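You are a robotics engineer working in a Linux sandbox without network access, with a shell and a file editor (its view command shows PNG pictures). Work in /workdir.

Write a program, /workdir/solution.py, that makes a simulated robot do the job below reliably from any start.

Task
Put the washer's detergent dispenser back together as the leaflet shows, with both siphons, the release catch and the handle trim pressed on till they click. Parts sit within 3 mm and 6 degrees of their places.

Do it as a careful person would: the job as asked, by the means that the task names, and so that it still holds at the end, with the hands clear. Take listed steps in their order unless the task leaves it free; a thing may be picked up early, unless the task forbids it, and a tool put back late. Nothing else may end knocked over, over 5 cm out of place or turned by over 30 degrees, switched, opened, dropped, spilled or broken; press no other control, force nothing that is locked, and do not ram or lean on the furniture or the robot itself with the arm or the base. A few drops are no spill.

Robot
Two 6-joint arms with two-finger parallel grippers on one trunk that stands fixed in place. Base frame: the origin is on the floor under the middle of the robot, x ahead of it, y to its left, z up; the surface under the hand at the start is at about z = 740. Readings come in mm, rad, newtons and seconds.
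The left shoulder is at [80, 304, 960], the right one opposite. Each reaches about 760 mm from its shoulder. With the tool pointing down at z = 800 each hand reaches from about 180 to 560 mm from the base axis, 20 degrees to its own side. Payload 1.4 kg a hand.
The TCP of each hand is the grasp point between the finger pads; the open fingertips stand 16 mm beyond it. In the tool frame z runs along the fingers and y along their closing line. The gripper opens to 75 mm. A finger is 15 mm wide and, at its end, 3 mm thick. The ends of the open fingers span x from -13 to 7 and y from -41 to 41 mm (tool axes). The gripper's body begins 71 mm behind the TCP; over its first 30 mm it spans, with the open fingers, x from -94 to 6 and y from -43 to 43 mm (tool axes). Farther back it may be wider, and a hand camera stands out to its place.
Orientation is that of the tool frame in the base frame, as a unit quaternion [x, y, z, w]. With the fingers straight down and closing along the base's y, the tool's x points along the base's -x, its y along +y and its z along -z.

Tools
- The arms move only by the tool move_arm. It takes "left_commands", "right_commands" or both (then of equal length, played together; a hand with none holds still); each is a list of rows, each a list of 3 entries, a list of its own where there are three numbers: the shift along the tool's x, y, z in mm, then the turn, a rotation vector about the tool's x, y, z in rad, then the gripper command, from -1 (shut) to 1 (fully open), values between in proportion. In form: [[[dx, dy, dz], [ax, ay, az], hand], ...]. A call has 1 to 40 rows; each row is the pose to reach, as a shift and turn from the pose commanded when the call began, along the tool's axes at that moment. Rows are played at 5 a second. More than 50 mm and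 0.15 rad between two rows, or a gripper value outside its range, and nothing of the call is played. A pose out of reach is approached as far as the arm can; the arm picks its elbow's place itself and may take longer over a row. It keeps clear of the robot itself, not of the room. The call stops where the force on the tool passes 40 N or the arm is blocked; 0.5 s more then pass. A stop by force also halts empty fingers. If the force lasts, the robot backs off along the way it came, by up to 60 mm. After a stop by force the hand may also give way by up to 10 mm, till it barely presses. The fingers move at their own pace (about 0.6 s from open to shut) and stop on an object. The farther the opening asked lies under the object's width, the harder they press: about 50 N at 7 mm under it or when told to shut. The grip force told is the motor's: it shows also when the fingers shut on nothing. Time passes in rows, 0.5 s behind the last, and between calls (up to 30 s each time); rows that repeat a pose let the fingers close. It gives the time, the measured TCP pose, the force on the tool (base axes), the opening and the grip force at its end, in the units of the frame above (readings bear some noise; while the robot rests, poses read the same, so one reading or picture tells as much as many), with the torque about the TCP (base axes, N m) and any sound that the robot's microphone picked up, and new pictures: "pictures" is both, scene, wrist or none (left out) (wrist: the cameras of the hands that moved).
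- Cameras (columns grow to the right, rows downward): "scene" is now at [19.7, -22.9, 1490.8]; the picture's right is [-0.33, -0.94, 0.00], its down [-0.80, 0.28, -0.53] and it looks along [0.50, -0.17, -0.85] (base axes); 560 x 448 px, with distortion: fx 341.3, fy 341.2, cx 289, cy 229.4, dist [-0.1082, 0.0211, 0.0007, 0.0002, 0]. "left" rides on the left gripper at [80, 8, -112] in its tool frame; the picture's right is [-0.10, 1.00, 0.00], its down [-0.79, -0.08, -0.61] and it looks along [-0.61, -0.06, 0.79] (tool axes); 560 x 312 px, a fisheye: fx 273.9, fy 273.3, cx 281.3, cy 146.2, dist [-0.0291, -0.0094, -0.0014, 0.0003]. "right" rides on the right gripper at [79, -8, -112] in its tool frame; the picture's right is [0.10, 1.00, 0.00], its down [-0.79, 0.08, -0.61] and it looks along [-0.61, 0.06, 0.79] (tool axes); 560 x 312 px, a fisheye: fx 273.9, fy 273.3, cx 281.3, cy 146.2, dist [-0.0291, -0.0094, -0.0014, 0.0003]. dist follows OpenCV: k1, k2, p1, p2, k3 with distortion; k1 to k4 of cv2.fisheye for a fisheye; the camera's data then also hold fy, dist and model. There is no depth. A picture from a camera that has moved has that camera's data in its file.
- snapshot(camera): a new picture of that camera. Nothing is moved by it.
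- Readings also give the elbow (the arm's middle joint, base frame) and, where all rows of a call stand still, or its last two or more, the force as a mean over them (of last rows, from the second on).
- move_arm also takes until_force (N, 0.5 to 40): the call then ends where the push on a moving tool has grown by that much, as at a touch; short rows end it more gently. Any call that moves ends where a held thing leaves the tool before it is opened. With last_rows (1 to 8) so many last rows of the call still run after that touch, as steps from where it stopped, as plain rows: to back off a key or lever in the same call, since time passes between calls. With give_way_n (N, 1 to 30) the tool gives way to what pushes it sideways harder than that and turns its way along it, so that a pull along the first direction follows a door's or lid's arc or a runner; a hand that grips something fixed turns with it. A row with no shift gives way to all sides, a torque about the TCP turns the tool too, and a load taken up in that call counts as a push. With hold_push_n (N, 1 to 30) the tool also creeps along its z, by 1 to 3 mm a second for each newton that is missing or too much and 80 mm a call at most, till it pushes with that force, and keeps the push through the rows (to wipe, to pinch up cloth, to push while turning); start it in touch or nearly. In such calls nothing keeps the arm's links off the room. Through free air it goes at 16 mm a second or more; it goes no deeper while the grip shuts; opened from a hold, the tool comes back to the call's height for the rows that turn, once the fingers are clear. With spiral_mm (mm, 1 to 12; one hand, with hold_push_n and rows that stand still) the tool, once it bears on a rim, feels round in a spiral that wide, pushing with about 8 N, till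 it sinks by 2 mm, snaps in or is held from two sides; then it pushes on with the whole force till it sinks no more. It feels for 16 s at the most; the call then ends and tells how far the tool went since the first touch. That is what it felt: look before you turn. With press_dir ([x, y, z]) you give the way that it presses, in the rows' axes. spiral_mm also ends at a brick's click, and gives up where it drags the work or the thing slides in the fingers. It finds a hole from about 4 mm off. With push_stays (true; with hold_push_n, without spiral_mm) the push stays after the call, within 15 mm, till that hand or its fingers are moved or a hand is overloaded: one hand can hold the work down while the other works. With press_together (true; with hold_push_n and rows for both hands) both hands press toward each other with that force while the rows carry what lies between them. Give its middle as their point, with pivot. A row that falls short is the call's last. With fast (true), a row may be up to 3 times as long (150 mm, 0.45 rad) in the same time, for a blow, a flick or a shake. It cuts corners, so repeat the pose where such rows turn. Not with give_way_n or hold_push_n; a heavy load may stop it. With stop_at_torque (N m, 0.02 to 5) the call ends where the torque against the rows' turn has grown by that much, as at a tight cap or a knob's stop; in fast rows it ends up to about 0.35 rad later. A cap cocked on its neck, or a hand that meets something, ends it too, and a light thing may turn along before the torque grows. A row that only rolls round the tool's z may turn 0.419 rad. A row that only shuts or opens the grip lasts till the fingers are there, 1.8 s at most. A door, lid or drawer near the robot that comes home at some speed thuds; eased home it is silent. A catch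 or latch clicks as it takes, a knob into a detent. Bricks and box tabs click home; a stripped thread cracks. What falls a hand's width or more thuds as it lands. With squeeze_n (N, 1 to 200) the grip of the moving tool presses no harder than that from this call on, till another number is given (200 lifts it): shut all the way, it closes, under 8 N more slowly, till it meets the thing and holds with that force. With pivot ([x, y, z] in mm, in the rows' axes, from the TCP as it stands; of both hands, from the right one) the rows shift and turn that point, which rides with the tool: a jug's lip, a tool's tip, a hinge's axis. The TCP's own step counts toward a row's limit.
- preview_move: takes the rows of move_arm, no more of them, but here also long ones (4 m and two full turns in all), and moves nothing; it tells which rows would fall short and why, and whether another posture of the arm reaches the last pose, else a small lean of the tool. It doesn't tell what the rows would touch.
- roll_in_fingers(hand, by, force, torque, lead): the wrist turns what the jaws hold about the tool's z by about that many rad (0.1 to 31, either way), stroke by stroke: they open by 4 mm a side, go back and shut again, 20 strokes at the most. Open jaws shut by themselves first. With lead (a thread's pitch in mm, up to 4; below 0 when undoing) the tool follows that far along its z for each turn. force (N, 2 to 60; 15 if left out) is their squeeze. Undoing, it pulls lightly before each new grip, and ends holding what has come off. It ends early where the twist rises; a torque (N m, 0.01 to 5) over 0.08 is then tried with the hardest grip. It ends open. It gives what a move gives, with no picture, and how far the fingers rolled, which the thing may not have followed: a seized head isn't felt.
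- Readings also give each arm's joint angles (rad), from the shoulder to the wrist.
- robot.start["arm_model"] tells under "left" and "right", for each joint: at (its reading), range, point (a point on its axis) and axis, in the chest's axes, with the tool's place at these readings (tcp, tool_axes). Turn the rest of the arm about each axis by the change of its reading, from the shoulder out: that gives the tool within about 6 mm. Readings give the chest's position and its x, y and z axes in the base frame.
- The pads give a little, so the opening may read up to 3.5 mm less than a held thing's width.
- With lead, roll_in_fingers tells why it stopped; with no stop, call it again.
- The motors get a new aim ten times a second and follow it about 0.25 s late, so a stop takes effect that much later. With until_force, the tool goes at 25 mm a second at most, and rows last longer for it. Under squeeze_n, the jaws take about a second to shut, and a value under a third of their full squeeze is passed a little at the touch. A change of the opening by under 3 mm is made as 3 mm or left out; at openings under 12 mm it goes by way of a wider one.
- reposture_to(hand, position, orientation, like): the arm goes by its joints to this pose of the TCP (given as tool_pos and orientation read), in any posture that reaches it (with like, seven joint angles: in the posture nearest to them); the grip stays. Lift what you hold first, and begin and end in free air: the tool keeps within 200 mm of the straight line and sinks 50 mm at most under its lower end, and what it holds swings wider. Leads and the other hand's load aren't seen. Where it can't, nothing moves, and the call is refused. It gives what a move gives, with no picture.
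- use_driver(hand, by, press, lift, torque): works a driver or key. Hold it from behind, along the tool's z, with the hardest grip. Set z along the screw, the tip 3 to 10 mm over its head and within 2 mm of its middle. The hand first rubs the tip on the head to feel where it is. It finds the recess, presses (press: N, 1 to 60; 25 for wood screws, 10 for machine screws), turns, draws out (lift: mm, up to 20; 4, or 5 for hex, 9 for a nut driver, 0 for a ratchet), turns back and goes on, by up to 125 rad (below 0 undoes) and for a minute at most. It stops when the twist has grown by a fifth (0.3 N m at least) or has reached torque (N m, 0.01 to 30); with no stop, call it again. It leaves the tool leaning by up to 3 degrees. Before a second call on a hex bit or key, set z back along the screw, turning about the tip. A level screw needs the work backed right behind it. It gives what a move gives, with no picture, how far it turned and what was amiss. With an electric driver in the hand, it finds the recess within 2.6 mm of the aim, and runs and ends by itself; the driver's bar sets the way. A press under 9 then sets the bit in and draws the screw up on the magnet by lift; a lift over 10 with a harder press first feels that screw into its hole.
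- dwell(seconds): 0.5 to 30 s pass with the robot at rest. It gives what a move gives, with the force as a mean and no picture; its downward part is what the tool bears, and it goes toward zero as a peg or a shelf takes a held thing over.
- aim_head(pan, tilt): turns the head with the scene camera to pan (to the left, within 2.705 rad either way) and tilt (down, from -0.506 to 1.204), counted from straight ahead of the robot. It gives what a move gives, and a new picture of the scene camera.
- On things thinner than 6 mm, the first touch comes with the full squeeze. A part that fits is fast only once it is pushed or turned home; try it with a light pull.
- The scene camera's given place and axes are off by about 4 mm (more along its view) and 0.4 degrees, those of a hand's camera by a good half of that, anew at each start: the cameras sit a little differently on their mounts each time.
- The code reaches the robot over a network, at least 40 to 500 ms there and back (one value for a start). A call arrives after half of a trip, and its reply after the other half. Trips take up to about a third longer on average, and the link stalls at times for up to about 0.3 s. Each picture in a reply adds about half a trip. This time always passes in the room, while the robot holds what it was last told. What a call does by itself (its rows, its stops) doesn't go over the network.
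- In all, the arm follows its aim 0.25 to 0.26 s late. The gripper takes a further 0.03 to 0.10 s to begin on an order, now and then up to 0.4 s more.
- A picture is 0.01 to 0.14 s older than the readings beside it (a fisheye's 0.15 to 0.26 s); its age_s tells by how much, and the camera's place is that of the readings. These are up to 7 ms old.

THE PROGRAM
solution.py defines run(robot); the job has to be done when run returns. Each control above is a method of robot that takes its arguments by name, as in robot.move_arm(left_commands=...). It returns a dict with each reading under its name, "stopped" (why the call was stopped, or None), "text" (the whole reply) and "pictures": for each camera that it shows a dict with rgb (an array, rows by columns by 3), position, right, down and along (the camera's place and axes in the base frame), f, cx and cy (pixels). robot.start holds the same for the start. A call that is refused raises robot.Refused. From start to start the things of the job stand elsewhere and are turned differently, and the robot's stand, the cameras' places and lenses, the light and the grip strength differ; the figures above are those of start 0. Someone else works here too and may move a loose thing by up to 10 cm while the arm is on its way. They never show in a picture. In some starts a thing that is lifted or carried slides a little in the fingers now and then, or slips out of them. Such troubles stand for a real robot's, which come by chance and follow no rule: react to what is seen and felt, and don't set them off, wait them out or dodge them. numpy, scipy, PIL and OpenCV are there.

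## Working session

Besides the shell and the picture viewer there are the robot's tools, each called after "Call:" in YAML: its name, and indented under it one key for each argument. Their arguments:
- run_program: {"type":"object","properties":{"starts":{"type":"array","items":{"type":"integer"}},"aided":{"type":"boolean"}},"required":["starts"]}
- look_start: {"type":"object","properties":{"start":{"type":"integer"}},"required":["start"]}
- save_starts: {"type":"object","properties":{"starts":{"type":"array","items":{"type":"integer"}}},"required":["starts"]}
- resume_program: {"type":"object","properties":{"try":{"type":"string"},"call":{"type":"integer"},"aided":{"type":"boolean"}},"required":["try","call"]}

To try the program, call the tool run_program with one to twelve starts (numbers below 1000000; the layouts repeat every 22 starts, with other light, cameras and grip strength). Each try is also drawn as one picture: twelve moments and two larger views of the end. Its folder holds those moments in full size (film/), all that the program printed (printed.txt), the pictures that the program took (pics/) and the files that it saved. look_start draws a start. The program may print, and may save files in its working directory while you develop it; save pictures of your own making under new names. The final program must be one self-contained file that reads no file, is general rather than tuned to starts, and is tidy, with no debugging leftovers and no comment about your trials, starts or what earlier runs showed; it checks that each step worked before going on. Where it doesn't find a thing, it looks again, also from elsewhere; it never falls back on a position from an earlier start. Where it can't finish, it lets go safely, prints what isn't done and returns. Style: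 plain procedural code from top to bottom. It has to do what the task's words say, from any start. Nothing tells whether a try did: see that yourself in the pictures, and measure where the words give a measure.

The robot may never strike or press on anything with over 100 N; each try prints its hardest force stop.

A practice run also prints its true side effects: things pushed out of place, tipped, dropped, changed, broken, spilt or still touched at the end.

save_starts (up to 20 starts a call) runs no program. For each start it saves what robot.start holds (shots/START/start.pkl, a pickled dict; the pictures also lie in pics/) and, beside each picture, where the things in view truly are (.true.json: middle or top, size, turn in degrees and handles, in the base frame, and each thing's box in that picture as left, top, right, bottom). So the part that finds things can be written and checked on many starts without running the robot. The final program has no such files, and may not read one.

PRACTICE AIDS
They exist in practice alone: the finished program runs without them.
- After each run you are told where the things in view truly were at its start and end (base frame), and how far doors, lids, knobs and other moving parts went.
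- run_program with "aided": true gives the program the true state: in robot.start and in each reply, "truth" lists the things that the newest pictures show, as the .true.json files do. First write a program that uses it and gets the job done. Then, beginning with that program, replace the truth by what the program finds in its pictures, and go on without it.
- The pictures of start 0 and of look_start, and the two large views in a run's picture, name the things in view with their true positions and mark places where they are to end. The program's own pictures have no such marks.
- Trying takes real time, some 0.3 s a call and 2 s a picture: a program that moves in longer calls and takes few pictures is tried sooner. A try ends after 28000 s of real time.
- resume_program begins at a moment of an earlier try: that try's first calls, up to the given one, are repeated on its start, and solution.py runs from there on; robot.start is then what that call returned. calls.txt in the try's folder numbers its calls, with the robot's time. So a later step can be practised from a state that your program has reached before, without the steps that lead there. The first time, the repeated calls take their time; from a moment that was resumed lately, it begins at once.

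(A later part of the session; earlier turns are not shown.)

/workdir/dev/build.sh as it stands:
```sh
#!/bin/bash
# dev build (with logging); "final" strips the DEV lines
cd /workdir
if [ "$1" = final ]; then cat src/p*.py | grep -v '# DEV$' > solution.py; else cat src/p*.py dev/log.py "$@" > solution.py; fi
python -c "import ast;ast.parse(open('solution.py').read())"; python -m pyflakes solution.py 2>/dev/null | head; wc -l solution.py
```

```bash
cd /workdir; cat src/p7*.py
```

```text
# ---------------------------------------------------------------- planning

def finger_outline():
    """Points on one finger, with y counted outward from its pad."""
    points = []
    for z in (16, 12, 8, 4, 0, -4, -9, -14, -20, -26, -32, -38, -44, -50):
        back, thick = (np.interp(-z, -FINGER[:, 0], FINGER[:, k]) for k in (1, 2))
        points += [(back, 0, z), (7.2, 0, z)] + [(x, thick, z) for x in np.linspace(back, 7.2, int((7.2 - back) / 9) + 2)]
    return np.array(points)


FINGER_POINTS = finger_outline()
BODY_POINTS = np.concatenate([skin((-98, 8, -52, 52, -100, -56), 22), skin((66, 96, -22, 22, -130, -98), 22),
                              skin((8, 66, -20, 20, -125, -104), 30), skin((-85, 0, -40, 40, -260, -130), 45)])
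STEP_COST = 1.2
grasps = {}


def finger_points(openings):
    points = FINGER_POINTS + np.asarray(openings, float)[..., None, None] * Y / 2
    return np.concatenate([points, points * (1, -1, 1)], -2)


def grasps_of(name):
    """All ways to hold a thing: the tool's pose in the thing's frame, the point held, the width there and a cost."""
    if name not in grasps:
        found = []
        for point, axis, width, cost in HOLDS[name]:
            for closing in (np.array(axis), -np.array(axis)):
                for angle in np.arange(-130, 131, 10):
                    R = np.array([np.cross(Z, closing), closing, -Z]).T @ turn(Y * angle * DEG)
                    for depth in (2, 4.5, 7, 10):
                        T = pose(point + R[:, 2] * (depth - 16), R)
                        points = np.concatenate([finger_points(width + 4), finger_points(width + 16), BODY_POINTS])
                        if not within(SHAPE[name]['bulk'] + (-1.2, 1.2) * 3, apply(T, points)).any():
                            found.append((T, point, width, cost + 0.03 * (10 - depth)))
        grasps[name] = dict(zip(('tool', 'point', 'width', 'cost'), map(np.array, zip(*found))))
    return grasps[name]


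def obstacles(things):
    """Height maps in which the things are widened by a little and by a good margin."""
    top = heights(things)
    return cv2.dilate(top, disc(2)), cv2.dilate(top, disc(12))


def all_but(*names):
    return {name: T for name, T in places.items() if name not in names}


def headroom(points, top):
    return (points[..., 2] - top[cells(points)]).min(-1)


def arm_cost(hand, T, lift):
    """How awkward it is for the arm to reach these tool poses and to rise from them."""
    T = shifted(T, -hands[hand]['drift'][6:])
    margin = np.minimum(joints_for(hand, T)[1], joints_for(hand, shifted(T, Z * lift))[1])
    lean = np.arccos(np.clip(-T[..., 2, 2], -1, 1))
    return np.where(margin > 0.06, (lean / (55 * DEG)) ** 2 + 1.2 * np.clip(1 - margin / 0.3, 0, 1) ** 2, np.inf)


def crowding(T, widths, maps, gaps):
    """How tight it is round the hand at these poses, and by how much the fingers can best open there."""
    costs, best = np.full(len(T), np.inf), np.zeros(len(T))
    for first in range(0, len(T), 2000):
        some = np.arange(first, min(first + 2000, len(T)))
        body = headroom(apply(T[some], BODY_POINTS), maps[1])
        some, body = some[body > 6], body[body > 6]
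        for gap in gaps:
            points = apply(T[some], finger_points(np.minimum(widths[some] + gap, 75)))
            free = headroom(points, maps[0]) > 1.0
            some, body, points = some[free], body[free], points[free]
            costs[some] = 0.4 * (headroom(points, maps[1]) < 0) + 0.5 * np.clip(1 - body / 25, 0, 1) + 0.05 * (gaps[-1] - gap)
            best[some] = gap
    return costs, best


def holding_costs(name, poses, maps, lift=45, gaps=(8, 16, 24)):
    """For each hand, pose of the thing and grasp: the cost of holding it so. Also the gap for the fingers."""
    grasp = grasps_of(name)
    ups = poses[:, 2, :3]
    at, by = np.nonzero((np.abs(ups @ grasp['tool'][:, :3, 1].T) < 0.06) & (ups @ grasp['tool'][:, :3, 2].T < -0.4))
    T = poses[at] @ grasp['tool'][by]
    arm = np.array([arm_cost(hand, T, lift) for hand in hands])
    near = np.isfinite(arm).any(0)
    costs, gap = np.full((2, len(poses), len(grasp['cost'])), np.inf, np.float32), np.zeros((len(poses), len(grasp['cost'])))
    tight, gap[at[near], by[near]] = crowding(T[near], grasp['width'][by[near]], maps, gaps)
    costs[:, at[near], by[near]] = arm[:, near] + tight + grasp['cost'][by[near]] / 2
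    return costs, gap


def picking_costs(name, maps):
    """For each hand and grasp: the cost of taking the thing from its place, the tool's pose on it and the opening.

    Out at the arm's reach the fingers may meet a loose thing askew; it then turns into line as they shut.
    """
    grasp, place = grasps_of(name), places[name]
    lift = 55 if name in PLATES else 40
    costs, gap = holding_costs(name, place[None], maps, lift)
    costs, tools, opening = costs[:, 0], np.array([grasp['tool']] * 2), np.array([grasp['width'] + gap[0]] * 2)
    T = place @ grasp['tool']
    usable = np.nonzero((np.abs(T[:, 2, 1]) < 0.06) & (T[:, 2, 2] < -0.4))[0]
    yaws, tilts = SKEWS.get(name, ((0,), (0,)))
    point, along = apply(place, grasp['point'][usable]), np.cross(T[usable, :3, 1], Z)
    for yaw, tilt in [(yaw, tilt) for yaw in yaws for tilt in tilts if yaw or tilt]:
        R = turn(Z * yaw * DEG) @ turn(along * tilt * DEG)
        askew = pose(point - (R @ point[..., None])[..., 0], R) @ T[usable]
        wide = grasp['width'][usable] + 0.5 * (abs(yaw) + abs(tilt))
        askew[:, 2, 3] += np.clip(TABLE_Z + 1.2 - apply(askew, finger_points(wide + 8))[..., 2].min(1), 0, 2.5)
        tight, gap = crowding(askew, wide, maps, (8, 16))
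        for k, hand in enumerate(hands):
            cost = arm_cost(hand, askew, lift) + tight + grasp['cost'][usable] / 2 + 0.8 + (yaw / 25) ** 2 + (tilt / 18) ** 2
            better = cost < costs[k, usable]
            chosen = usable[better]
            costs[k, chosen], tools[k, chosen], opening[k, chosen] = cost[better], inv(place) @ askew[better], (wide + gap)[better]
    return costs, tools, np.minimum(opening, 75)


def seats_of(name):
    """The poses in the dispenser's frame in which the part is home."""
    count = 12 if name in SIPHONS else 1 if name == 'front panel' else 2
    return pose(PARTS[name][0], turn(np.arange(count)[:, None] * Z * 2 * np.pi / count))


def seat_crowding(name):
    """For each seat and grasp: how tight it is round the hand in the dispenser, and the gap that the fingers can open by."""
    body, order, grasp = pose((500, 0, TABLE_Z)), list(PARTS), grasps_of(name)
    things = {other: body @ seats_of(other)[0] for other in order[:order.index(name)]}
    top = heights(dict(things, dispenser=body), np.full(MAP_SHAPE, TABLE_Z, np.float32))
    T = (body @ seats_of(name)[:, None] @ grasp['tool']).reshape(-1, 4, 4)
    costs, gap = np.full(len(T), np.inf), np.zeros(len(T))
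    upright = T[:, 2, 2] < (-0.9 if PARTS[name][2] else -0.4)
    widths = np.tile(grasp['width'], len(seats_of(name)))[upright]
    costs[upright], gap[upright] = crowding(T[upright], widths, (cv2.dilate(top, disc(1)), cv2.dilate(top, disc(10))), (1, 5, 9))
    costs[gap < 5] = np.inf
    return costs.reshape(-1, len(grasp['cost'])), gap.reshape(-1, len(grasp['cost']))


def seating_costs(name, bodies, maps):
    """For each hand, pose of the dispenser, seat and grasp: the cost of fitting the part so."""
    grasp, (tight, _) = grasps_of(name), seat_crowding(name)
    seat, by = np.nonzero(np.isfinite(tight))
    T = bodies[:, None] @ (seats_of(name)[seat] @ grasp['tool'][by])
    lean = np.arccos(np.clip(-T[..., 2, 2], -1, 1))
    blocked = np.array([headroom(apply(tools, BODY_POINTS[::3]), maps[1]) < 6 for tools in T])
    costs = []
    for hand in hands:
        out = np.linalg.norm((T[..., :3, 3] - arm_base(hand))[..., :2], axis=-1)
        cost = arm_cost(hand, T, PARTS[name][1] + 35) + tight[seat, by] + grasp['cost'][by] + (lean / (30 * DEG)) ** 2
        costs.append(np.where(blocked, np.inf, cost + PARTS[name][2] * (out / 480) ** 2))
    return np.array(costs), seat, by


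def footprint(name):
    low, high = SHAPE[name]['corners'].min(0), SHAPE[name]['corners'].max(0)
    return skin(np.c_[low, high], max(12, SHAPE[name]['size'].max() / 12))


def distance_to(mask):
    return cv2.distanceTransform((~mask).astype(np.uint8), cv2.DIST_L2, 3) * CELL


def free_poses(name, keep_clear):
    """Ways to put the part down on bare table, with a cost for being near other things."""
    space = distance_to((heights({**all_but(name), **keep_clear}) > TABLE_Z) | ~room['bare'])
    spots = [(x, y) for x in range(250, 570, 45) for y in range(-495, 500, 45) if space[cells(np.array((x, y)))] > 25]
    ups = [Y] if name in PLATES else RESTS[name][:1] if name == 'front panel' else RESTS[name]
    poses = np.array([resting(name, up, yaw, spot) for spot in spots for up in ups for yaw in np.arange(12) * np.pi / 6])
    gap = space[cells(apply(poses, footprint(name)))].min(1)
    costs = np.where(gap > 18, np.clip(1 - gap / 60, 0, 1), np.inf)
    chosen = np.random.default_rng(0).permutation(np.nonzero(np.isfinite(costs))[0])[:600]
    return poses[chosen], costs[chosen]


def cheapest_chain(pick, put, remaining, extra):
    """The first move of the cheapest chain of moves; gives its whole cost, the hand, the grasp and the pose's number.

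    A chain ends at a pose for what remains to be done from there, and each pose on the way costs its extra.
    """
    for _ in range(3):
        onward = (put + (remaining + extra)[:, None]).min(1)
        remaining = np.minimum(remaining, (put + onward[:, None]).min((0, 2)) + STEP_COST)
    total = pick[:, None] + put + (remaining + extra)[:, None]
    hand, at, by = np.unravel_index(total.argmin(), total.shape)
    return total.min(), hand, by, at


def move_of(name, picking, hand, by, goal, gap, home):
    grasp = grasps_of(name)
    return {'name': name, 'hand': list(hands)[hand], 'pick': picking[1][hand, by], 'opening': picking[2][hand, by],
            'held': grasp['tool'][by], 'point': grasp['point'][by], 'width': grasp['width'][by], 'goal': goal, 'gap': gap, 'home': home}


def plan_part(name, body, aside=None):
    """The next move that brings a part toward its seat in the dispenser at this pose, or only aside from a place."""
    maps = obstacles(all_but(name))
    picking = picking_costs(name, maps)
    seating, seat, by = seating_costs(name, body[None], obstacles(all_but('dispenser', name, *(PARTS if aside else seated))))
    direct = picking[0][:, by] + seating[:, 0]
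    best, move = np.inf, None
    if not aside and np.isfinite(direct).any():
        best, (hand, k) = direct.min(), np.unravel_index(direct.argmin(), direct.shape)
        move = move_of(name, picking, hand, by[k], seats_of(name)[seat[k]], seat_crowding(name)[1][seat[k], by[k]], True)
    if best > picking[0].min() + seating.min() + STEP_COST + 0.6 or aside:
        poses, extra = free_poses(name, aside or {})
        put, gap = holding_costs(name, poses, maps)
        remaining = (put[:, :, by] + seating).min((0, 2)) + STEP_COST
        cost, hand, grasp, at = cheapest_chain(picking[0], put, np.minimum(remaining, 50 if aside else np.inf), extra)
        if cost < best:
            best, move = cost, move_of(name, picking, hand, grasp, poses[at], gap[at, grasp], False)
    LOG('plan', name, '%.1f' % best, describe(move))  # DEV
    return move


def plan_dispenser():
    """Chooses where the dispenser is best worked on. Gives that pose, the next move toward it and the parts in its way."""
    todo = [name for name in PARTS if name not in seated]
    loose = [name for name in todo if name in places]
    fixed = obstacles(all_but('dispenser', *PARTS))
    space = distance_to((fixed[0] > TABLE_Z) | ~room['table'])
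    bodies = [resting('dispenser', Z, yaw, (x, y)) for x in range(280, 500, 30) for y in range(-240, 241, 40) for yaw in np.arange(18) * np.pi / 9]
    bodies, ground = np.array([places['dispenser']] + bodies), skin((-96, 96, -112, 96, 0, 0), 12)
    fits = space[cells(apply(bodies, ground))].min(1) > 10
    bodies = bodies[fits | (np.arange(len(bodies)) == 0)]
    work, in_way = np.zeros(len(bodies)), np.zeros((len(loose), len(bodies)), bool)
    for name in todo:
        seating, _, by = seating_costs(name, bodies, fixed)
        pick = picking_costs(name, obstacles(all_but(name)))[0] if name in places else np.zeros((2, len(grasps_of(name)['cost'])))
        easiest = np.minimum(pick.min(1), 8)
        regrasped = np.minimum(easiest + STEP_COST + 1, easiest[::-1] + STEP_COST + 2.5) + 3 * (name in PLATES)
        work += np.minimum((np.minimum(pick[:, by], regrasped[:, None])[:, None] + seating).min((0, 2)), 40)
    for k, name in enumerate(loose):
        gap = distance_to(heights({name: places[name]}, np.zeros(MAP_SHAPE, np.float32)) > 0)[cells(apply(bodies, ground))].min(1)
        in_way[k] = gap < 18
        work += 0.5 * np.clip(1 - gap / 50, 0, 1)
    in_way[:, 0] = False
    extra = np.array([4 if name == 'front panel' or name in PLATES else 1.5 for name in loose]) @ in_way
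    picking = picking_costs('dispenser', obstacles(all_but('dispenser')))
    put, gap = holding_costs('dispenser', bodies, fixed)
    cost, hand, by, at = cheapest_chain(picking[0], put, work, extra + STEP_COST)
    LOG('work pose: stay %.1f move %.1f' % (work[0], cost), 'there %.1f' % work[at], [n for n, w in zip(loose, in_way[:, at]) if w])  # DEV
    if work[0] <= cost:
        return None, []
    move = move_of('dispenser', picking, hand, by, bodies[at], gap[at, by], False)
    LOG(describe(move))  # DEV
    return move, [name for name, blocks in zip(loose, in_way[:, at]) if blocks]
```

```bash
cd /workdir; cat src/p8*.py src/p9*.py; cat dev/log.py dev/view.py dev/resume.py
```

```text
# ---------------------------------------------------------------- getting about

def bulk_of(hand):
    """Points all round the hand and what it holds, in the tool's frame."""
    state = hands[hand]
    load = [apply(state['load'][1], footprint(state['load'][0]))] if state['load'] else []
    return np.concatenate([finger_points(max(state['opening'], state['width'])), BODY_POINTS] + load)


def raised(hand, T, lift):
    """A pose about that much higher, drawn in and leaned as far as the arm needs."""
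    if lift <= 0:
        return T
    q = joints_for(hand, shifted(T, Z * lift))[0]
    q += max(0, 0.6 - q[2]) * np.array([0, -0.5, 1, -0.5, 0, 0])
    return tool_for(hand, np.clip(q, JOINT_LOW + 0.08, JOINT_HIGH - 0.08))


def route(hand, start, end):
    """The lowest way between two poses that clears everything, and by how much it does."""
    points, load = bulk_of(hand), hands[hand]['load']
    top, best = obstacles(all_but(*(load[:1] if load else ()), *(seated if load and load[0] == 'dispenser' else ())))[1], (-np.inf, [])
    for level in (35, 65, 95, 125, 160, 200):
        first, last = (raised(hand, T, TABLE_Z + level - apply(true_pose_at(hand, T), points)[:, 2].min()) for T in (start, end))
        across = arc(hand, first, last)
        clear = headroom(apply(np.array([true_pose_at(hand, T) for T in across]), points), top).min()
        if clear > best[0]:
            best = clear, (arc(hand, start, first) if first is not start else []) + across + (arc(hand, last, end) if last is not end else [])
        if clear > 25:
            break
    return best


def park_pose(hand):
    return pose((190, 440 * SIDE[hand], 1000), DOWN)


def go_to(robot, hand, end, pictures='none'):
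    start = hands[hand]['aim']
    clear, path = route(hand, start, end)
    if clear < 15:
        for swing in (0, -0.5, 0.5):
            via = turned(pose(arm_base(hand) + (270, 0, 0), DOWN), Z * swing, arm_base(hand))
            there, back = route(hand, start, via), route(hand, via, end)
            if min(there[0], back[0]) > clear + 5:
                clear, path = min(there[0], back[0]), there[1] + back[1]
        LOG('tight route', clear)  # DEV
    return play(robot, hand, path + [end] * 2, pictures)


def park(robot, hand):
    if np.linalg.norm((hands[hand]['aim'] - park_pose(hand))[:3, 3]) > 15:
        go_to(robot, hand, park_pose(hand))


def travel(robot, hand, target):
    """Takes the tool to a true pose in free air, with the other arm out of the way; gives the view from there."""
    park(robot, OTHER[hand])
    return hand_view(robot, hand, go_to(robot, hand, shifted(reading_for(hand, target), Z * 4), 'wrist'))


def step_to(robot, hand, target, pace=10.0, **options):
    return hand_view(robot, hand, slide(robot, hand, target, pace, pictures='wrist', **options))


def come_again(robot, hand, target, back=12.0):
    """Backs off and comes down on a true pose always the same way, so that the joints' friction cancels out."""
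    aim = hands[hand]['aim']
    end = aim @ inv(tool(hand)) @ target
    top = shifted(end, Z * back + 3 * unit(np.cross(Z, end[:3, 3] - arm_base(hand))))
    halfway = shifted(end, Z * back / 2)
    path = line(aim, top, 10) + [top] + line(top, halfway, 4) + line(halfway, end, 4) + [end]
    return hand_view(robot, hand, play(robot, hand, path, 'wrist'))


# ---------------------------------------------------------------- looking closely

def viewpoints(hand, name, distance):
    """Tool poses from which the hand's camera has a thing in sight, with their lines of sight and a cost."""
    camera, target = hands[hand]['camera'], middle_of(name)
    ray = camera[:3, :3] @ (0, -np.sin(12 * DEG), np.cos(12 * DEG))
    swing = turn(Z * np.arctan2(*(target - arm_base(hand))[1::-1]))
    R = np.array([swing @ turn(-Y * lean * DEG) @ turn(X * side * DEG) @ DOWN @ turn(Z * roll * DEG)
                  for lean in (-15, 0, 15, 30, 45) for side in (-20, 0, 20) for roll in (-90, -45, 0, 45, 90)])
    far = np.repeat(distance + np.array([0, 40, 90, 150, 230]), len(R))
    R = np.tile(R, (5, 1, 1))
    sight = R @ ray
    T = pose(target - sight * far[:, None] - R @ camera[:3, 3], R)
    clear = headroom(apply(T, np.concatenate([finger_points(75), BODY_POINTS])), obstacles(places)[1]) > 28
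    hidden = headroom(target - sight[:, None] * np.arange(10, 160, 4)[:, None], obstacles(all_but(name))[0]) < 5
    cost = arm_cost(hand, T, 0) + far / 150 + 2 * hidden + 1.5 * (1 + sight[:, 2])
    usable = clear & np.isfinite(cost)
    return T[usable], sight[usable], cost[usable]


def calibrate(robot, hand):
    """Looks at the dispenser from several postures to learn the errors of the arm's joints."""
    state, visited = hands[hand], []
    state['opening'] = 75.0
    while state['looks'] < 4 and len(visited) < 7:
        poses, _, cost = viewpoints(hand, 'dispenser', 220)
        if not len(poses):
            break
        joints = joints_for(hand, poses)[0]
        novelty = np.min([np.linalg.norm((joints - q) * (2, 2, 1, 1, 1.5, 0.7), axis=1) for q in visited], 0) if visited else 0
        k = np.argmin(cost - 1.5 * np.minimum(novelty, 1.3))
        visited.append(joints[k])
        rough = state['looks'] == 0
        fit = see(travel(robot, hand, poses[k]), 'dispenser', 30 if rough else 12, (-4, 0, 4), 4 if rough else 1.5)
        LOG('calib', hand, '%.2f' % fit, places['dispenser'][:3, 3], state['drift'][:6] / DEG, state['drift'][6:])  # DEV
        state['looks'] += fit > 0.7
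    settle('dispenser')


def mouth_shows(view, name):
    """Whether the end of a siphon that faces the camera is the hollow one; gives that and the end's height in the siphon."""
    T = inv(view['pose']) @ places[name]
    end = 35.0 * (inv(T)[2, 3] > 17.5)
    angles = np.arange(16) * np.pi / 8
    light = view['colour'].sum(2)
    core, rim = (np.median(sample(light, project(view, apply(T, [(r * np.cos(a), r * np.sin(a), end) for a in angles for r in radii]))))
                 for radii in ((0.5, 1.5, 2.5), (6.8, 7.3)))
    LOG('mouth', name, end, '%.2f' % (core / rim))  # DEV
    return core < 0.8 * rim, end


def inspect(robot, name):
    """Has a close look at how a loose part lies; gives whether it was there."""
    hand = min(hands, key=lambda hand: np.linalg.norm(middle_of(name) - arm_base(hand)))
    calibrate(robot, hand)
    poses, sight, cost = viewpoints(hand, name, 210 if name == 'front panel' else 150)
    along = np.abs(sight @ places[name][:3, 2 if name in SIPHONS else 1])
    if name in SIPHONS or name in PLATES:
        cost += 6 * np.clip(0.6 - along, 0, 1)
    hands[hand]['opening'] = 75.0
    for _ in range(min(2, len(poses))):
        k = cost.argmin()
        cost += 2 * (sight @ sight[k] > 0.85)
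        view = travel(robot, hand, poses[k])
        fit, T = locate(view, name, [middle_of(name)], 25, [places[name][2, :3]])
        if fit < 0.7:
            fit, T = max((fit, T), locate(view, name, [middle_of(name)], 40, RESTS[name]), key=lambda found: found[0])
        LOG('inspect', name, hand, '%.2f' % fit, apply(T, SHAPE[name]['middle']), T[2, :3])  # DEV
        if fit < 0.55:
            continue
        places[name] = T
        SHOW(view, 'inspect')  # DEV
        if name in SIPHONS:
            hollow, end = mouth_shows(view, name)
            if hollow != (end == 0):
                places[name] = T @ pose((0, 0, 35), turn(X * np.pi))
        settle(name)
        for other in all_but(name, 'leaflet', 'dispenser', *seated):
            if np.linalg.norm(middle_of(other) - middle_of(name)) < 60 + SHAPE[other]['size'].max() / 2:
                see(view, other, 14, (-5, 0, 5), 2, 0.7)
                settle(other)
        return True
    return False


def survey(robot, names):
    """Looks over the table with the head's camera, turning it till the named things are found."""
    for hand in hands:
        park(robot, hand)
    for pan in (0, 0.45, -0.45):
        view = make_view(robot.aim_head(pan=pan, tilt=0.98)['pictures']['scene'])
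        see_room(view, names)
        SHOW(view, 'survey')  # DEV
        names = [name for name in names if name not in places]
        if not names:
            break


# ---------------------------------------------------------------- handling

def holds_on(hand):
    return hands[hand]['load'] is not None and hands[hand]['width'] > 1.0


def pick(robot, move):
    """Takes a thing up as planned, steering by the hand's camera; gives whether it is in the hand."""
    hand, name = move['hand'], move['name']
    state = hands[hand]
    calibrate(robot, hand)
    state['opening'] = move['opening']
    view = travel(robot, hand, shifted(places[name] @ move['pick'], Z * 45))
    for k, above in enumerate((18, 0, 0, 0, 0)):
        fit = see(view, name, 14 if k == 0 else 4, (-6, 0, 6) if k == 0 else (0,), 2.5 if k == 0 else 1)
        target = places[name] @ move['pick']
        LOG('  pick %.2f' % fit, fmt(inv(tool(hand)) @ target))  # DEV
        SHOW(view, 'pick')  # DEV
        if fit < (0.5 if k < 2 else 0.3):
            slide(robot, hand, shifted(tool(hand), Z * 40))
            return False
        off = (target - tool(hand))[:3, 3]
        if k == 4 or (k > 1 and np.linalg.norm(off[:2]) < 1.8 and abs(off[2]) < 0.9):
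            break
        view = step_to(robot, hand, shifted(target, Z * above)) if k < 2 else come_again(robot, hand, target, 6)
    point = apply(inv(tool(hand)) @ places[name], move['point']) * (1, 0, 1)
    axes = turn(aligning((inv(tool(hand)) @ places[name] @ move['held'])[:3, 1], Y)) @ (inv(tool(hand)) @ places[name])[:3, :3]
    set_jaws(robot, hand, 0)
    state['load'] = name, pose(point - axes @ move['point'], axes)
    LOG('  shut', state['width'], fmt(state['load'][1] @ move['held']))  # DEV
    if name == 'dispenser':
        landmark['pose'] = None
    if abs(state['width'] - move['width']) < 4.5 and holds_on(hand):
        view = step_to(robot, hand, shifted(tool(hand), Z * 40))
        if holds_on(hand):
            fit = see_load(view)
            LOG('  lifted %.2f' % fit, state['width'], fmt(state['load'][1] @ move['held']))  # DEV
            SHOW(view, 'lifted')  # DEV
            return True
    let_go(robot, hand, move['opening'] - state['width'])
    return False


def let_go(robot, hand, gap):
    """Opens the fingers by a gap and draws the hand straight up; gives the view from there."""
    state = hands[hand]
    set_jaws(robot, hand, min(state['width'] + gap + 1.5, 75))
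    state['load'] = None
    return step_to(robot, hand, shifted(tool(hand), Z * 45))


def put_down(robot, move):
    """Stands the held thing on the table at the planned pose."""
    hand, name, goal = move['hand'], move['name'], move['goal']
    state = hands[hand]
    view = travel(robot, hand, shifted(goal, Z * 30) @ inv(state['load'][1]))
    if not holds_on(hand):
        return False
    fit = see_load(view)
    LOG('  over spot %.2f' % fit, state['width'], fmt(state['load'][1] @ move['held']))  # DEV
    SHOW(view, 'over')  # DEV
    slide(robot, hand, shifted(goal, Z * 10) @ inv(state['load'][1]))
    for _ in range(3):
        before = tool(hand)
        slide(robot, hand, shifted(goal, -Z * 7) @ inv(state['load'][1]) if _ == 0 else shifted(before, -Z * 5), 4)
        LOG('  down', fmt(inv(goal) @ tool(hand) @ state['load'][1]))  # DEV
        if (tool(hand) @ state['load'][1])[2, 3] > goal[2, 3] - 4.5 - 3 * _:
            break
    places[name] = tool(hand) @ state['load'][1]
    view = let_go(robot, hand, move['gap'])
    fit = see(view, name, 8, (0,), 2)
    LOG('  put %.2f' % fit, fmt(inv(goal) @ places[name]))  # DEV
    SHOW(view, 'put')  # DEV
    settle(name)
    return fit > 0.5


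def insert(robot, move):
    """Brings the held part home in the dispenser; gives whether it sits there."""
    hand, name, seat = move['hand'], move['name'], move['goal']
    state, (_, entry, clicks) = hands[hand], PARTS[name]

    def tool_at(height):
        return places['dispenser'] @ shifted(seat, Z * height) @ inv(state['load'][1])

    def look(view, reach):
        places[name] = tool(hand) @ state['load'][1]
        fits = see(view, 'dispenser', reach), see_load(view)
        LOG('  ins %.2f %.2f' % fits, fmt(inv(seat) @ inv(places['dispenser']) @ places[name]), 'hand', fmt(state['load'][1] @ move['held']))  # DEV
        SHOW(view, 'ins')  # DEV
        return (inv(places['dispenser']) @ places[name])[:3, 3] - seat[:3, 3]

    look(travel(robot, hand, tool_at(entry + 25)), 12)
    view = step_to(robot, hand, tool_at(entry + 5))
    for _ in range(6):
        off = look(view, 3)
        if not holds_on(hand):
            return False
        if np.linalg.norm(off[:2]) < 0.6 and abs(off[2] - entry - 5) < 2.5:
            break
        view = come_again(robot, hand, tool_at(entry + 5))
    landmark['pose'] = None
    off = look(step_to(robot, hand, shifted(tool(hand), -places['dispenser'][:3, 2] * (off[2] + 8)), 3, until_force=9), 3)
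    for _ in range(3 * clicks):
        reply = slide(robot, hand, shifted(tool(hand), -Z * 30), 3, pictures='wrist', until_force=9)
        off = look(hand_view(robot, hand, reply), 3)
        if 'click' in reply['text']:
            break
    state['aim'] = shifted(state['read'], Z * 2) if np.linalg.norm((state['aim'] - state['read'])[:3, 3]) > 14 else state['aim']
    view = let_go(robot, hand, move['gap'])
    fits = see(view, 'dispenser', 4), see(view, name, 4)
    LOG('  released %.2f %.2f' % fits, fmt(inv(places['dispenser']) @ places[name]))  # DEV
    SHOW(view, 'released')  # DEV
    seated[name] = seat
    return True


# ---------------------------------------------------------------- the job

THINGS = ['leaflet', 'dispenser', 'front panel', 'rest', 'gel flap', 'bleach baffle', 'softener cover', 'release catch',
          'blue siphon', 'green siphon', 'handle trim']


def carry_out(robot, move):
    globals()['MOVE'] = move  # DEV
    return pick(robot, move) and (insert if move['home'] else put_down)(robot, move)


def run(robot):
    wake(robot)
    survey(robot, THINGS)
    for _ in range(8):
        move, in_way = plan_dispenser()
        if move is None:
            break
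        if in_way:
            inspect(robot, in_way[0])
            move = plan_part(in_way[0], move['goal'], {'site': move['goal']})
        carry_out(robot, move)
    for name in PARTS:
        for _ in range(5):
            if not inspect(robot, name):
                survey(robot, [name])
                continue
            move = plan_part(name, places['dispenser'])
            if move is None:
                break
            carry_out(robot, move)
            if name in seated:
                break
    for hand in hands:
        park(robot, hand)
import pickle,time
np.set_printoptions(precision=1,suppress=True,linewidth=170)
def LOG(*a): print(*a,flush=True)
def fmt(T): e=to_step(T); return '%s%s'%(e[:3].round(1),(e[3:]/DEG).round(1))
def lean_of(T): return np.degrees(np.arccos(np.clip(-T[2,2],-1,1)))*(1 if T[2,0]<=0 else -1)
def describe(m):
    if m is None: return 'NO MOVE'
    n=m['name']; a=places[n]@m['pick']; g=(places['dispenser']@m['goal'] if m['home'] else m['goal']); b=g@m['held']
    return '%s w%d+%d lean %d->%d skew %d roll %d->%d m %.2f %.2f to %s up %s yaw %d gap %d'%(m['hand'],m['width'],m['opening']-m['width'],lean_of(a),lean_of(b),np.degrees(np.linalg.norm(to_step(inv(m['pick'])@m['held'])[3:])),
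        joints_for(m['hand'],a)[0][5]/DEG,joints_for(m['hand'],b)[0][5]/DEG,joints_for(m['hand'],a)[1],joints_for(m['hand'],b)[1],'SEAT' if m['home'] else g[:2,3].round(),g[2,:3].round(),np.degrees(np.arctan2(g[1,1],g[0,1])),m['gap'])
SHOTS=[]; TRUTH=[]; NOW=[0]
def SAID(hand,r):
    keep=[l for l in r['text'].split('\n') if l and not l.startswith(('left_','right_','chest','head pan','time:','left joints','right joints','Picture','picture'))]
    t=' | '.join(keep).replace('the force on the tool changed by as much as was asked; the commanded pose now lies on the row\'s line, as far along as the tool got','touch')
    if r['stopped'] or 'click' in t or 'thud' in t or 'reach' in t or 'sound' in t: print('   >>',t[:260],np.array(r[hand+'_force']),'t=%.0f'%r['time'],flush=True)
    NOW[0]=r['time']
    if r.get('truth'): TRUTH[:]=r['truth']
def SHOW(view,tag):
    import zlib,copy
    d={k:v for k,v in view.items() if k not in('maps','log','colour','screens','gripper')}
    d.update(tag=tag,places=places,truth=TRUTH,hands=hands,seated=seated,landmark=landmark,time=NOW[0],room=zlib.compress(pickle.dumps(room),1),move=globals().get('MOVE'))
    with open('views.pkl','ab') as f: pickle.dump(d,f)
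    print('#%d'%len(SHOTS),end=' '); SHOTS.append(tag)
def restore(robot):
    import zlib,base64
    d=pickle.loads(zlib.decompress(base64.b64decode(STATE)))
    places.update(d['places']); seated.update(d['seated'])
    for h in hands: hands[h].update(d['hands'][h])
    if 'landmark' in d: landmark.update(d['landmark']); room.update(pickle.loads(zlib.decompress(d['room'])))
    else: room['floor'][:]=TABLE_Z; landmark['doubt'][:18,:18]=np.eye(18)*1e-6
    note(robot.start); return d.get('move')
"""view.py RUN size cols idx[:name[+name]][r]...   r = raw (no overlay); name 'full' = whole picture"""
exec(open('/workdir/dev/off.py').read())
def views(run):
    out=[]; f=open(glob.glob('/workdir/runs/%s*/views.pkl'%run)[0],'rb')
    while True:
        try: out.append(pickle.load(f))
        except EOFError: return out
def revive(d):
    v=make_view(d); v['pose']=d['pose']; places.clear(); places.update(d['places']); seated.clear(); seated.update(d['seated'])
    for h in hands: hands[h].update(d['hands'][h])
    if 'hand' in d: v['gripper']=gripper_screens(hands[d['hand']]['camera'],hands[d['hand']]['width'])
    return v
def named(k): return [n for n in SHAPE if k in n][0]
def show(v,names,size,label,raw=False,full=False,pad=14):
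    px=[]
    for n in names:
        set_screens(v,n); px.append(outline(v,n,inv(v['pose'])@places[n])[1:4:2])
    c=project(v,apply(inv(v['pose'])@places[names[0]],SHAPE[names[0]]['corners'])); W=np.array(v['rgb'].shape[1::-1])
    lo=np.clip(c.min(0)-pad,0,W-20).astype(int); hi=np.clip(c.max(0)+pad,lo+20,W).astype(int)
    if full: lo,hi=np.array([0,0]),W
    sc=min(size/(hi-lo).max(),7)
    im=(255*(v['rgb'][lo[1]:hi[1],lo[0]:hi[0],::-1]/255.)**.65).astype(np.uint8); im=cv2.resize(im,None,fx=sc,fy=sc,interpolation=cv2.INTER_CUBIC)
    for p,b in px*(not raw):
        for u,k in zip(((p-lo+.5)*sc-.5).round().astype(int),b):
            if 0<=u[0]<im.shape[1] and 0<=u[1]<im.shape[0]: im[u[1],u[0]]=(0,255,255) if k else (255,255,0)
    if v['model']=='fisheye': im=im[::-1,::-1].copy()
    cv2.putText(im,label,(2,12),0,.45,(0,255,255),1); return im
if __name__=='__main__':
    V=views(sys.argv[1]); ims=[]
    for a in sys.argv[4:]:
        idx,spec=a.split(':'); raw=spec.endswith('!'); spec=spec.rstrip('!'); full=spec.endswith('*'); pad=45 if spec.endswith('%') else 14; spec=spec.rstrip('*%')
        for i in idx.split(','):
            v=revive(V[int(i)]); ims.append(show(v,[named(k) for k in spec.split('+')],int(sys.argv[2]),'%s %s'%(i,v['tag']),raw,full,pad))
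    cv2.imwrite('/workdir/tmp/v.png',tile(ims,int(sys.argv[3])))
"""resume.py RUN VIEW script.py : builds solution.py with the state of that view; prints the call to resume from"""
import os,zlib,base64,sys
A=sys.argv; __name__='x'; exec(open('/workdir/dev/view.py').read())
d=views(A[1])[int(A[2])]; st={k:d[k] for k in('places','seated','hands','landmark','room','move') if k in d}
open('/workdir/tmp/state.py','w').write('STATE=%r\n'%base64.b64encode(zlib.compress(pickle.dumps(st))))
os.system('/workdir/dev/build.sh tmp/state.py '+A[3])
run=glob.glob('/workdir/runs/%s*'%A[1])[0]
if 'time' in d: print(run,min(((abs(float(l.split()[1])-d['time']),l.strip()) for l in open(run+'/calls.txt') if l[0].isdigit())))
```

```bash
cd /workdir; cat tmp/p1.py; cat tmp/s2.py; cat dev/off.py; ls tmp/*.pkl; ls runs; cat dev/layouts.py
```

```text
exec(open('/workdir/dev/off.py').read())
from layouts_ import L
TN={'dispenser':'detergent dispenser','rest':'slotted rest'}
for h in hands: hands[h]['drift']=np.zeros(9)
def setup(k):
    P,R=pickle.load(open('tmp/room%d.pkl'%k,'rb')); places.clear(); places.update(P); room.update(R); seated.clear()
    for n in ['rest','dispenser']+list(PARTS):
        t=L[k].get(TN.get(n,n))
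        if t and 'siph' not in n: places[n]=resting(n,Z,t[2]*DEG,t[0])
        elif t: places[n]=resting(n,X,(t[2]+90)*DEG,t[0])
def simulate():
    n=0
    for _ in range(8):
        move,blk=plan_dispenser()
        if move is None: break
        if blk: move=plan_part(blk[0],move['goal'],{'dispenser2':move['goal']}) if False else plan_part(blk[0],move['goal'],{'site':move['goal']})
        if move is None: return 'STUCK'
        places[move['name']]=move['goal']; n+=1
    for name in PARTS:
        for _ in range(5):
            m=plan_part(name,places['dispenser'])
            if m is None: break
            n+=1; places[name]=places['dispenser']@m['goal'] if m['home'] else m['goal']
            if m['home']: break
        if m is None or not m['home']: n+=100
        seated[name]=seats_of(name)[0]
    return n
if __name__=='__main__':
  for k in map(int,sys.argv[1:]):
    setup(k); t=time.time(); print('== layout',k); print('moves',simulate(),'%.0fs'%(time.time()-t))
exec(open('/workdir/dev/off.py').read())
ORDER=['leaflet','dispenser','front panel','rest','gel flap','bleach baffle','softener cover','release catch','blue siphon','green siphon','handle trim']
from layouts_ import L
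TN={'dispenser':'detergent dispenser','rest':'slotted rest'}
def LOG(*a): pass
for s in map(int,sys.argv[1:]):
    f=glob.glob('runs/0*_start%d/park.pkl'%s)
    r=pickle.load(open(f[0],'rb')) if f else pickle.load(open('shots/%d/start.pkl'%(s%22),'rb'))
    v=make_view(r['pictures']['scene']); places.clear(); room['bare'][:]=0; see_room(v,ORDER); out=[]
    for n in ORDER[1:]:
        t=L[s%22].get(TN.get(n,n))
        if n not in places: out.append(n+' NONE'); continue
        T=places[n]
        if not t: continue
        e=np.linalg.norm(middle_of(n)[:2]-t[0][:2]); yaw=np.degrees(np.arctan2(T[1,0],T[0,0])); m=360 if n in('dispenser','front panel','rest') else 180
        dy=((yaw-t[2]+m/2)%m-m/2) if 'siph' not in n else 0
        if e>14 or abs(dy)>8 or T[2,:3]@RESTS[n][0]<.9: out.append('%s %d/%d %s'%(n,e,dy,T[2,:3]))
    print(s,bool(f),out,flush=True)
    pickle.dump((dict(places),dict(room)),open('tmp/room%d.pkl'%(s%22),'wb'))
import glob,json,pickle,time,sys
for _f in sorted(glob.glob('/workdir/src/p*.py')): exec(compile(open(_f).read(),_f,'exec'))
exec(open('/workdir/dev/log.py').read())
np.set_printoptions(precision=2,suppress=True,linewidth=170)
def load(f):
    p=json.load(open(f[:-4]+'.json')); p['rgb']=cv2.imread(f)[...,::-1].copy(); p['file']=f; return p
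def tile(ims,cols):
    H=max(i.shape[0] for i in ims); W=max(i.shape[1] for i in ims)
    ims=[np.pad(i,((0,H-i.shape[0]),(0,W-i.shape[1]),(0,0))) for i in ims]
    while len(ims)%cols: ims.append(np.zeros_like(ims[0]))
    return np.vstack([np.hstack(ims[i:i+cols]) for i in range(0,len(ims),cols)])
def overlay(view,items,size=330,label='',full=False):
    px=[outline(view,n,T)[1:4:2] for n,T in items]; allp=np.vstack([p[0] for p in px]+[np.zeros((0,2))])
    if len(allp)==0 or full: allp=np.array([[0,0],view['rgb'].shape[1::-1]])
    lo=np.maximum(allp.min(0)-12,0).astype(int); hi=np.minimum(allp.max(0)+12,view['rgb'].shape[1::-1]).astype(int)
    sc=min(size/(hi-lo).max(),6)
    im=(255*(view['rgb'][lo[1]:hi[1],lo[0]:hi[0],::-1]/255.)**.7).astype(np.uint8)
    im=cv2.resize(im,None,fx=sc,fy=sc,interpolation=cv2.INTER_CUBIC)
    for p,b in px:
        for u,k in zip(((p-lo+.5)*sc-.5).round().astype(int),b):
            if 0<=u[0]<im.shape[1] and 0<=u[1]<im.shape[0]: im[u[1],u[0]]=(0,255,255) if k else (255,255,0)
    if view['model']=='fisheye': im=im[::-1,::-1].copy()
    cv2.putText(im,label,(2,11),0,.38,(0,255,255),1); return im
def ortho(p,Tc,o,a,b,ra,rb,sc=5,grid=10,gamma=.7):
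    A=np.arange(ra[0],ra[1],1/sc); B=np.arange(rb[1],rb[0],-1/sc)
    P=np.array(o,float)+A[None,:,None]*np.array(a,float)+B[:,None,None]*np.array(b,float)
    uv=project(p,apply(Tc,P)).astype(np.float32)
    im=cv2.remap(p['rgb'][...,::-1].copy(),uv,None,cv2.INTER_CUBIC); im=(255*(im/255.)**gamma).astype(np.uint8)
    for x in np.arange(np.ceil(ra[0]/grid)*grid,ra[1],grid):
        U=int(round((x-ra[0])*sc)); cv2.putText(im,'%d'%x,(U-8,10),0,.35,(0,255,255),1)
        for y in np.arange(np.ceil(rb[0]/grid)*grid,rb[1],grid):
            V=int(round((rb[1]-y)*sc)); cv2.circle(im,(U,V),1,(0,255,255),-1); cv2.putText(im,'%d'%y,(0,V+4),0,.35,(0,255,255),1)
    return im
def true_pose(t):
    n=t['name'].replace('detergent ',''); R=turn(Z*t['yaw']*DEG)
    return pose(np.array(t['centre'])-R@SHAPE[n]['middle'],R)
tmp/fit_011_start12.pkl
tmp/fit_011_start2.pkl
tmp/keep.pkl
tmp/poses1.pkl
tmp/poses2.pkl
tmp/room0.pkl
tmp/room1.pkl
tmp/room10.pkl
tmp/room11.pkl
tmp/room12.pkl
tmp/room13.pkl
tmp/room14.pkl
tmp/room15.pkl
tmp/room16.pkl
tmp/room17.pkl
tmp/room18.pkl
tmp/room19.pkl
tmp/room2.pkl
tmp/room20.pkl
tmp/room21.pkl
tmp/room3.pkl
tmp/room4.pkl
tmp/room5.pkl
tmp/room6.pkl
tmp/room7.pkl
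tmp/room8.pkl
tmp/room9.pkl
002_start1
004_start0
005_start2
006_start0
007_start2
007_start7
008_start7
009_start100
009_start101
009_start102
009_start103
009_start104
009_start105
009_start106
009_start107
009_start108
009_start109
009_start110
010_start111
010_start112
010_start113
010_start114
010_start115
010_start116
010_start117
010_start118
010_start119
010_start120
010_start121
011_start12
011_start2
012_start2
013_start2
014_start2
015_start2
016_start12
017_start2
018_start2
019_start2
020_start2
import re,numpy as np,cv2,ast
L={};cur=None
for line in open('/workdir/tmp/all.txt'):
    if line.startswith('---'): cur=int(line.split()[1]); L[cur]={}; continue
    m=re.match(r'\s*(.*?) (\[.*?\]) (\[.*?\]) (\S+) (\S+)',line)
    if m: L[cur][m[1]]=(ast.literal_eval(m[2]),ast.literal_eval(m[3]),float(m[4]),float(m[5]))
if __name__=='__main__':
    col={'detergent dispenser':(255,255,255),'gel flap':(200,200,0),'bleach baffle':(0,140,255),'softener cover':(200,0,160),'front panel':(190,190,190),'blue siphon':(255,80,0),'green siphon':(0,220,0),'release catch':(0,0,255),'handle trim':(140,255,255),'drying mat':(90,90,90),'leaflet':(60,120,120),'slotted rest':(120,90,90)}
    ims=[]
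    s=.3
    for k in range(22):
        im=np.zeros((250,450,3),np.uint8)+25
        P=lambda x,y:(int(225-y*s),int(270-x*s))
        for sy in(1,-1):
            cv2.circle(im,P(60,300*sy),int(485*s),(0,90,0),1); cv2.circle(im,P(60,300*sy),int(570*s),(0,50,90),1)
        for n,(c,sz,yaw,t) in L[k].items():
            a,b=sz[0]/2,sz[1]/2
            if 'siphon' in n: a,b=17,9
            R=np.array([[np.cos(np.radians(yaw)),-np.sin(np.radians(yaw))],[np.sin(np.radians(yaw)),np.cos(np.radians(yaw))]])
            pts=np.array([P(*(R@p+c[:2])) for p in np.array([[a,b],[-a,b],[-a,-b],[a,-b]])])
            cv2.polylines(im,[pts],True,col[n],1 if n in('drying mat','leaflet','slotted rest','detergent dispenser') else 2)
            if n=='front panel': cv2.circle(im,P(*(R@[0,25]+c[:2])),2,(0,0,255),-1)
        cv2.putText(im,str(k),(3,14),0,.5,(0,255,255),1); im[-1]=120; im[:,-1]=120
        ims.append(im)
    while len(ims)%4: ims.append(np.zeros_like(ims[0]))
    cv2.imwrite('/workdir/tmp/layouts.png',np.vstack([np.hstack(ims[i:i+4]) for i in range(0,len(ims),4)]))
```

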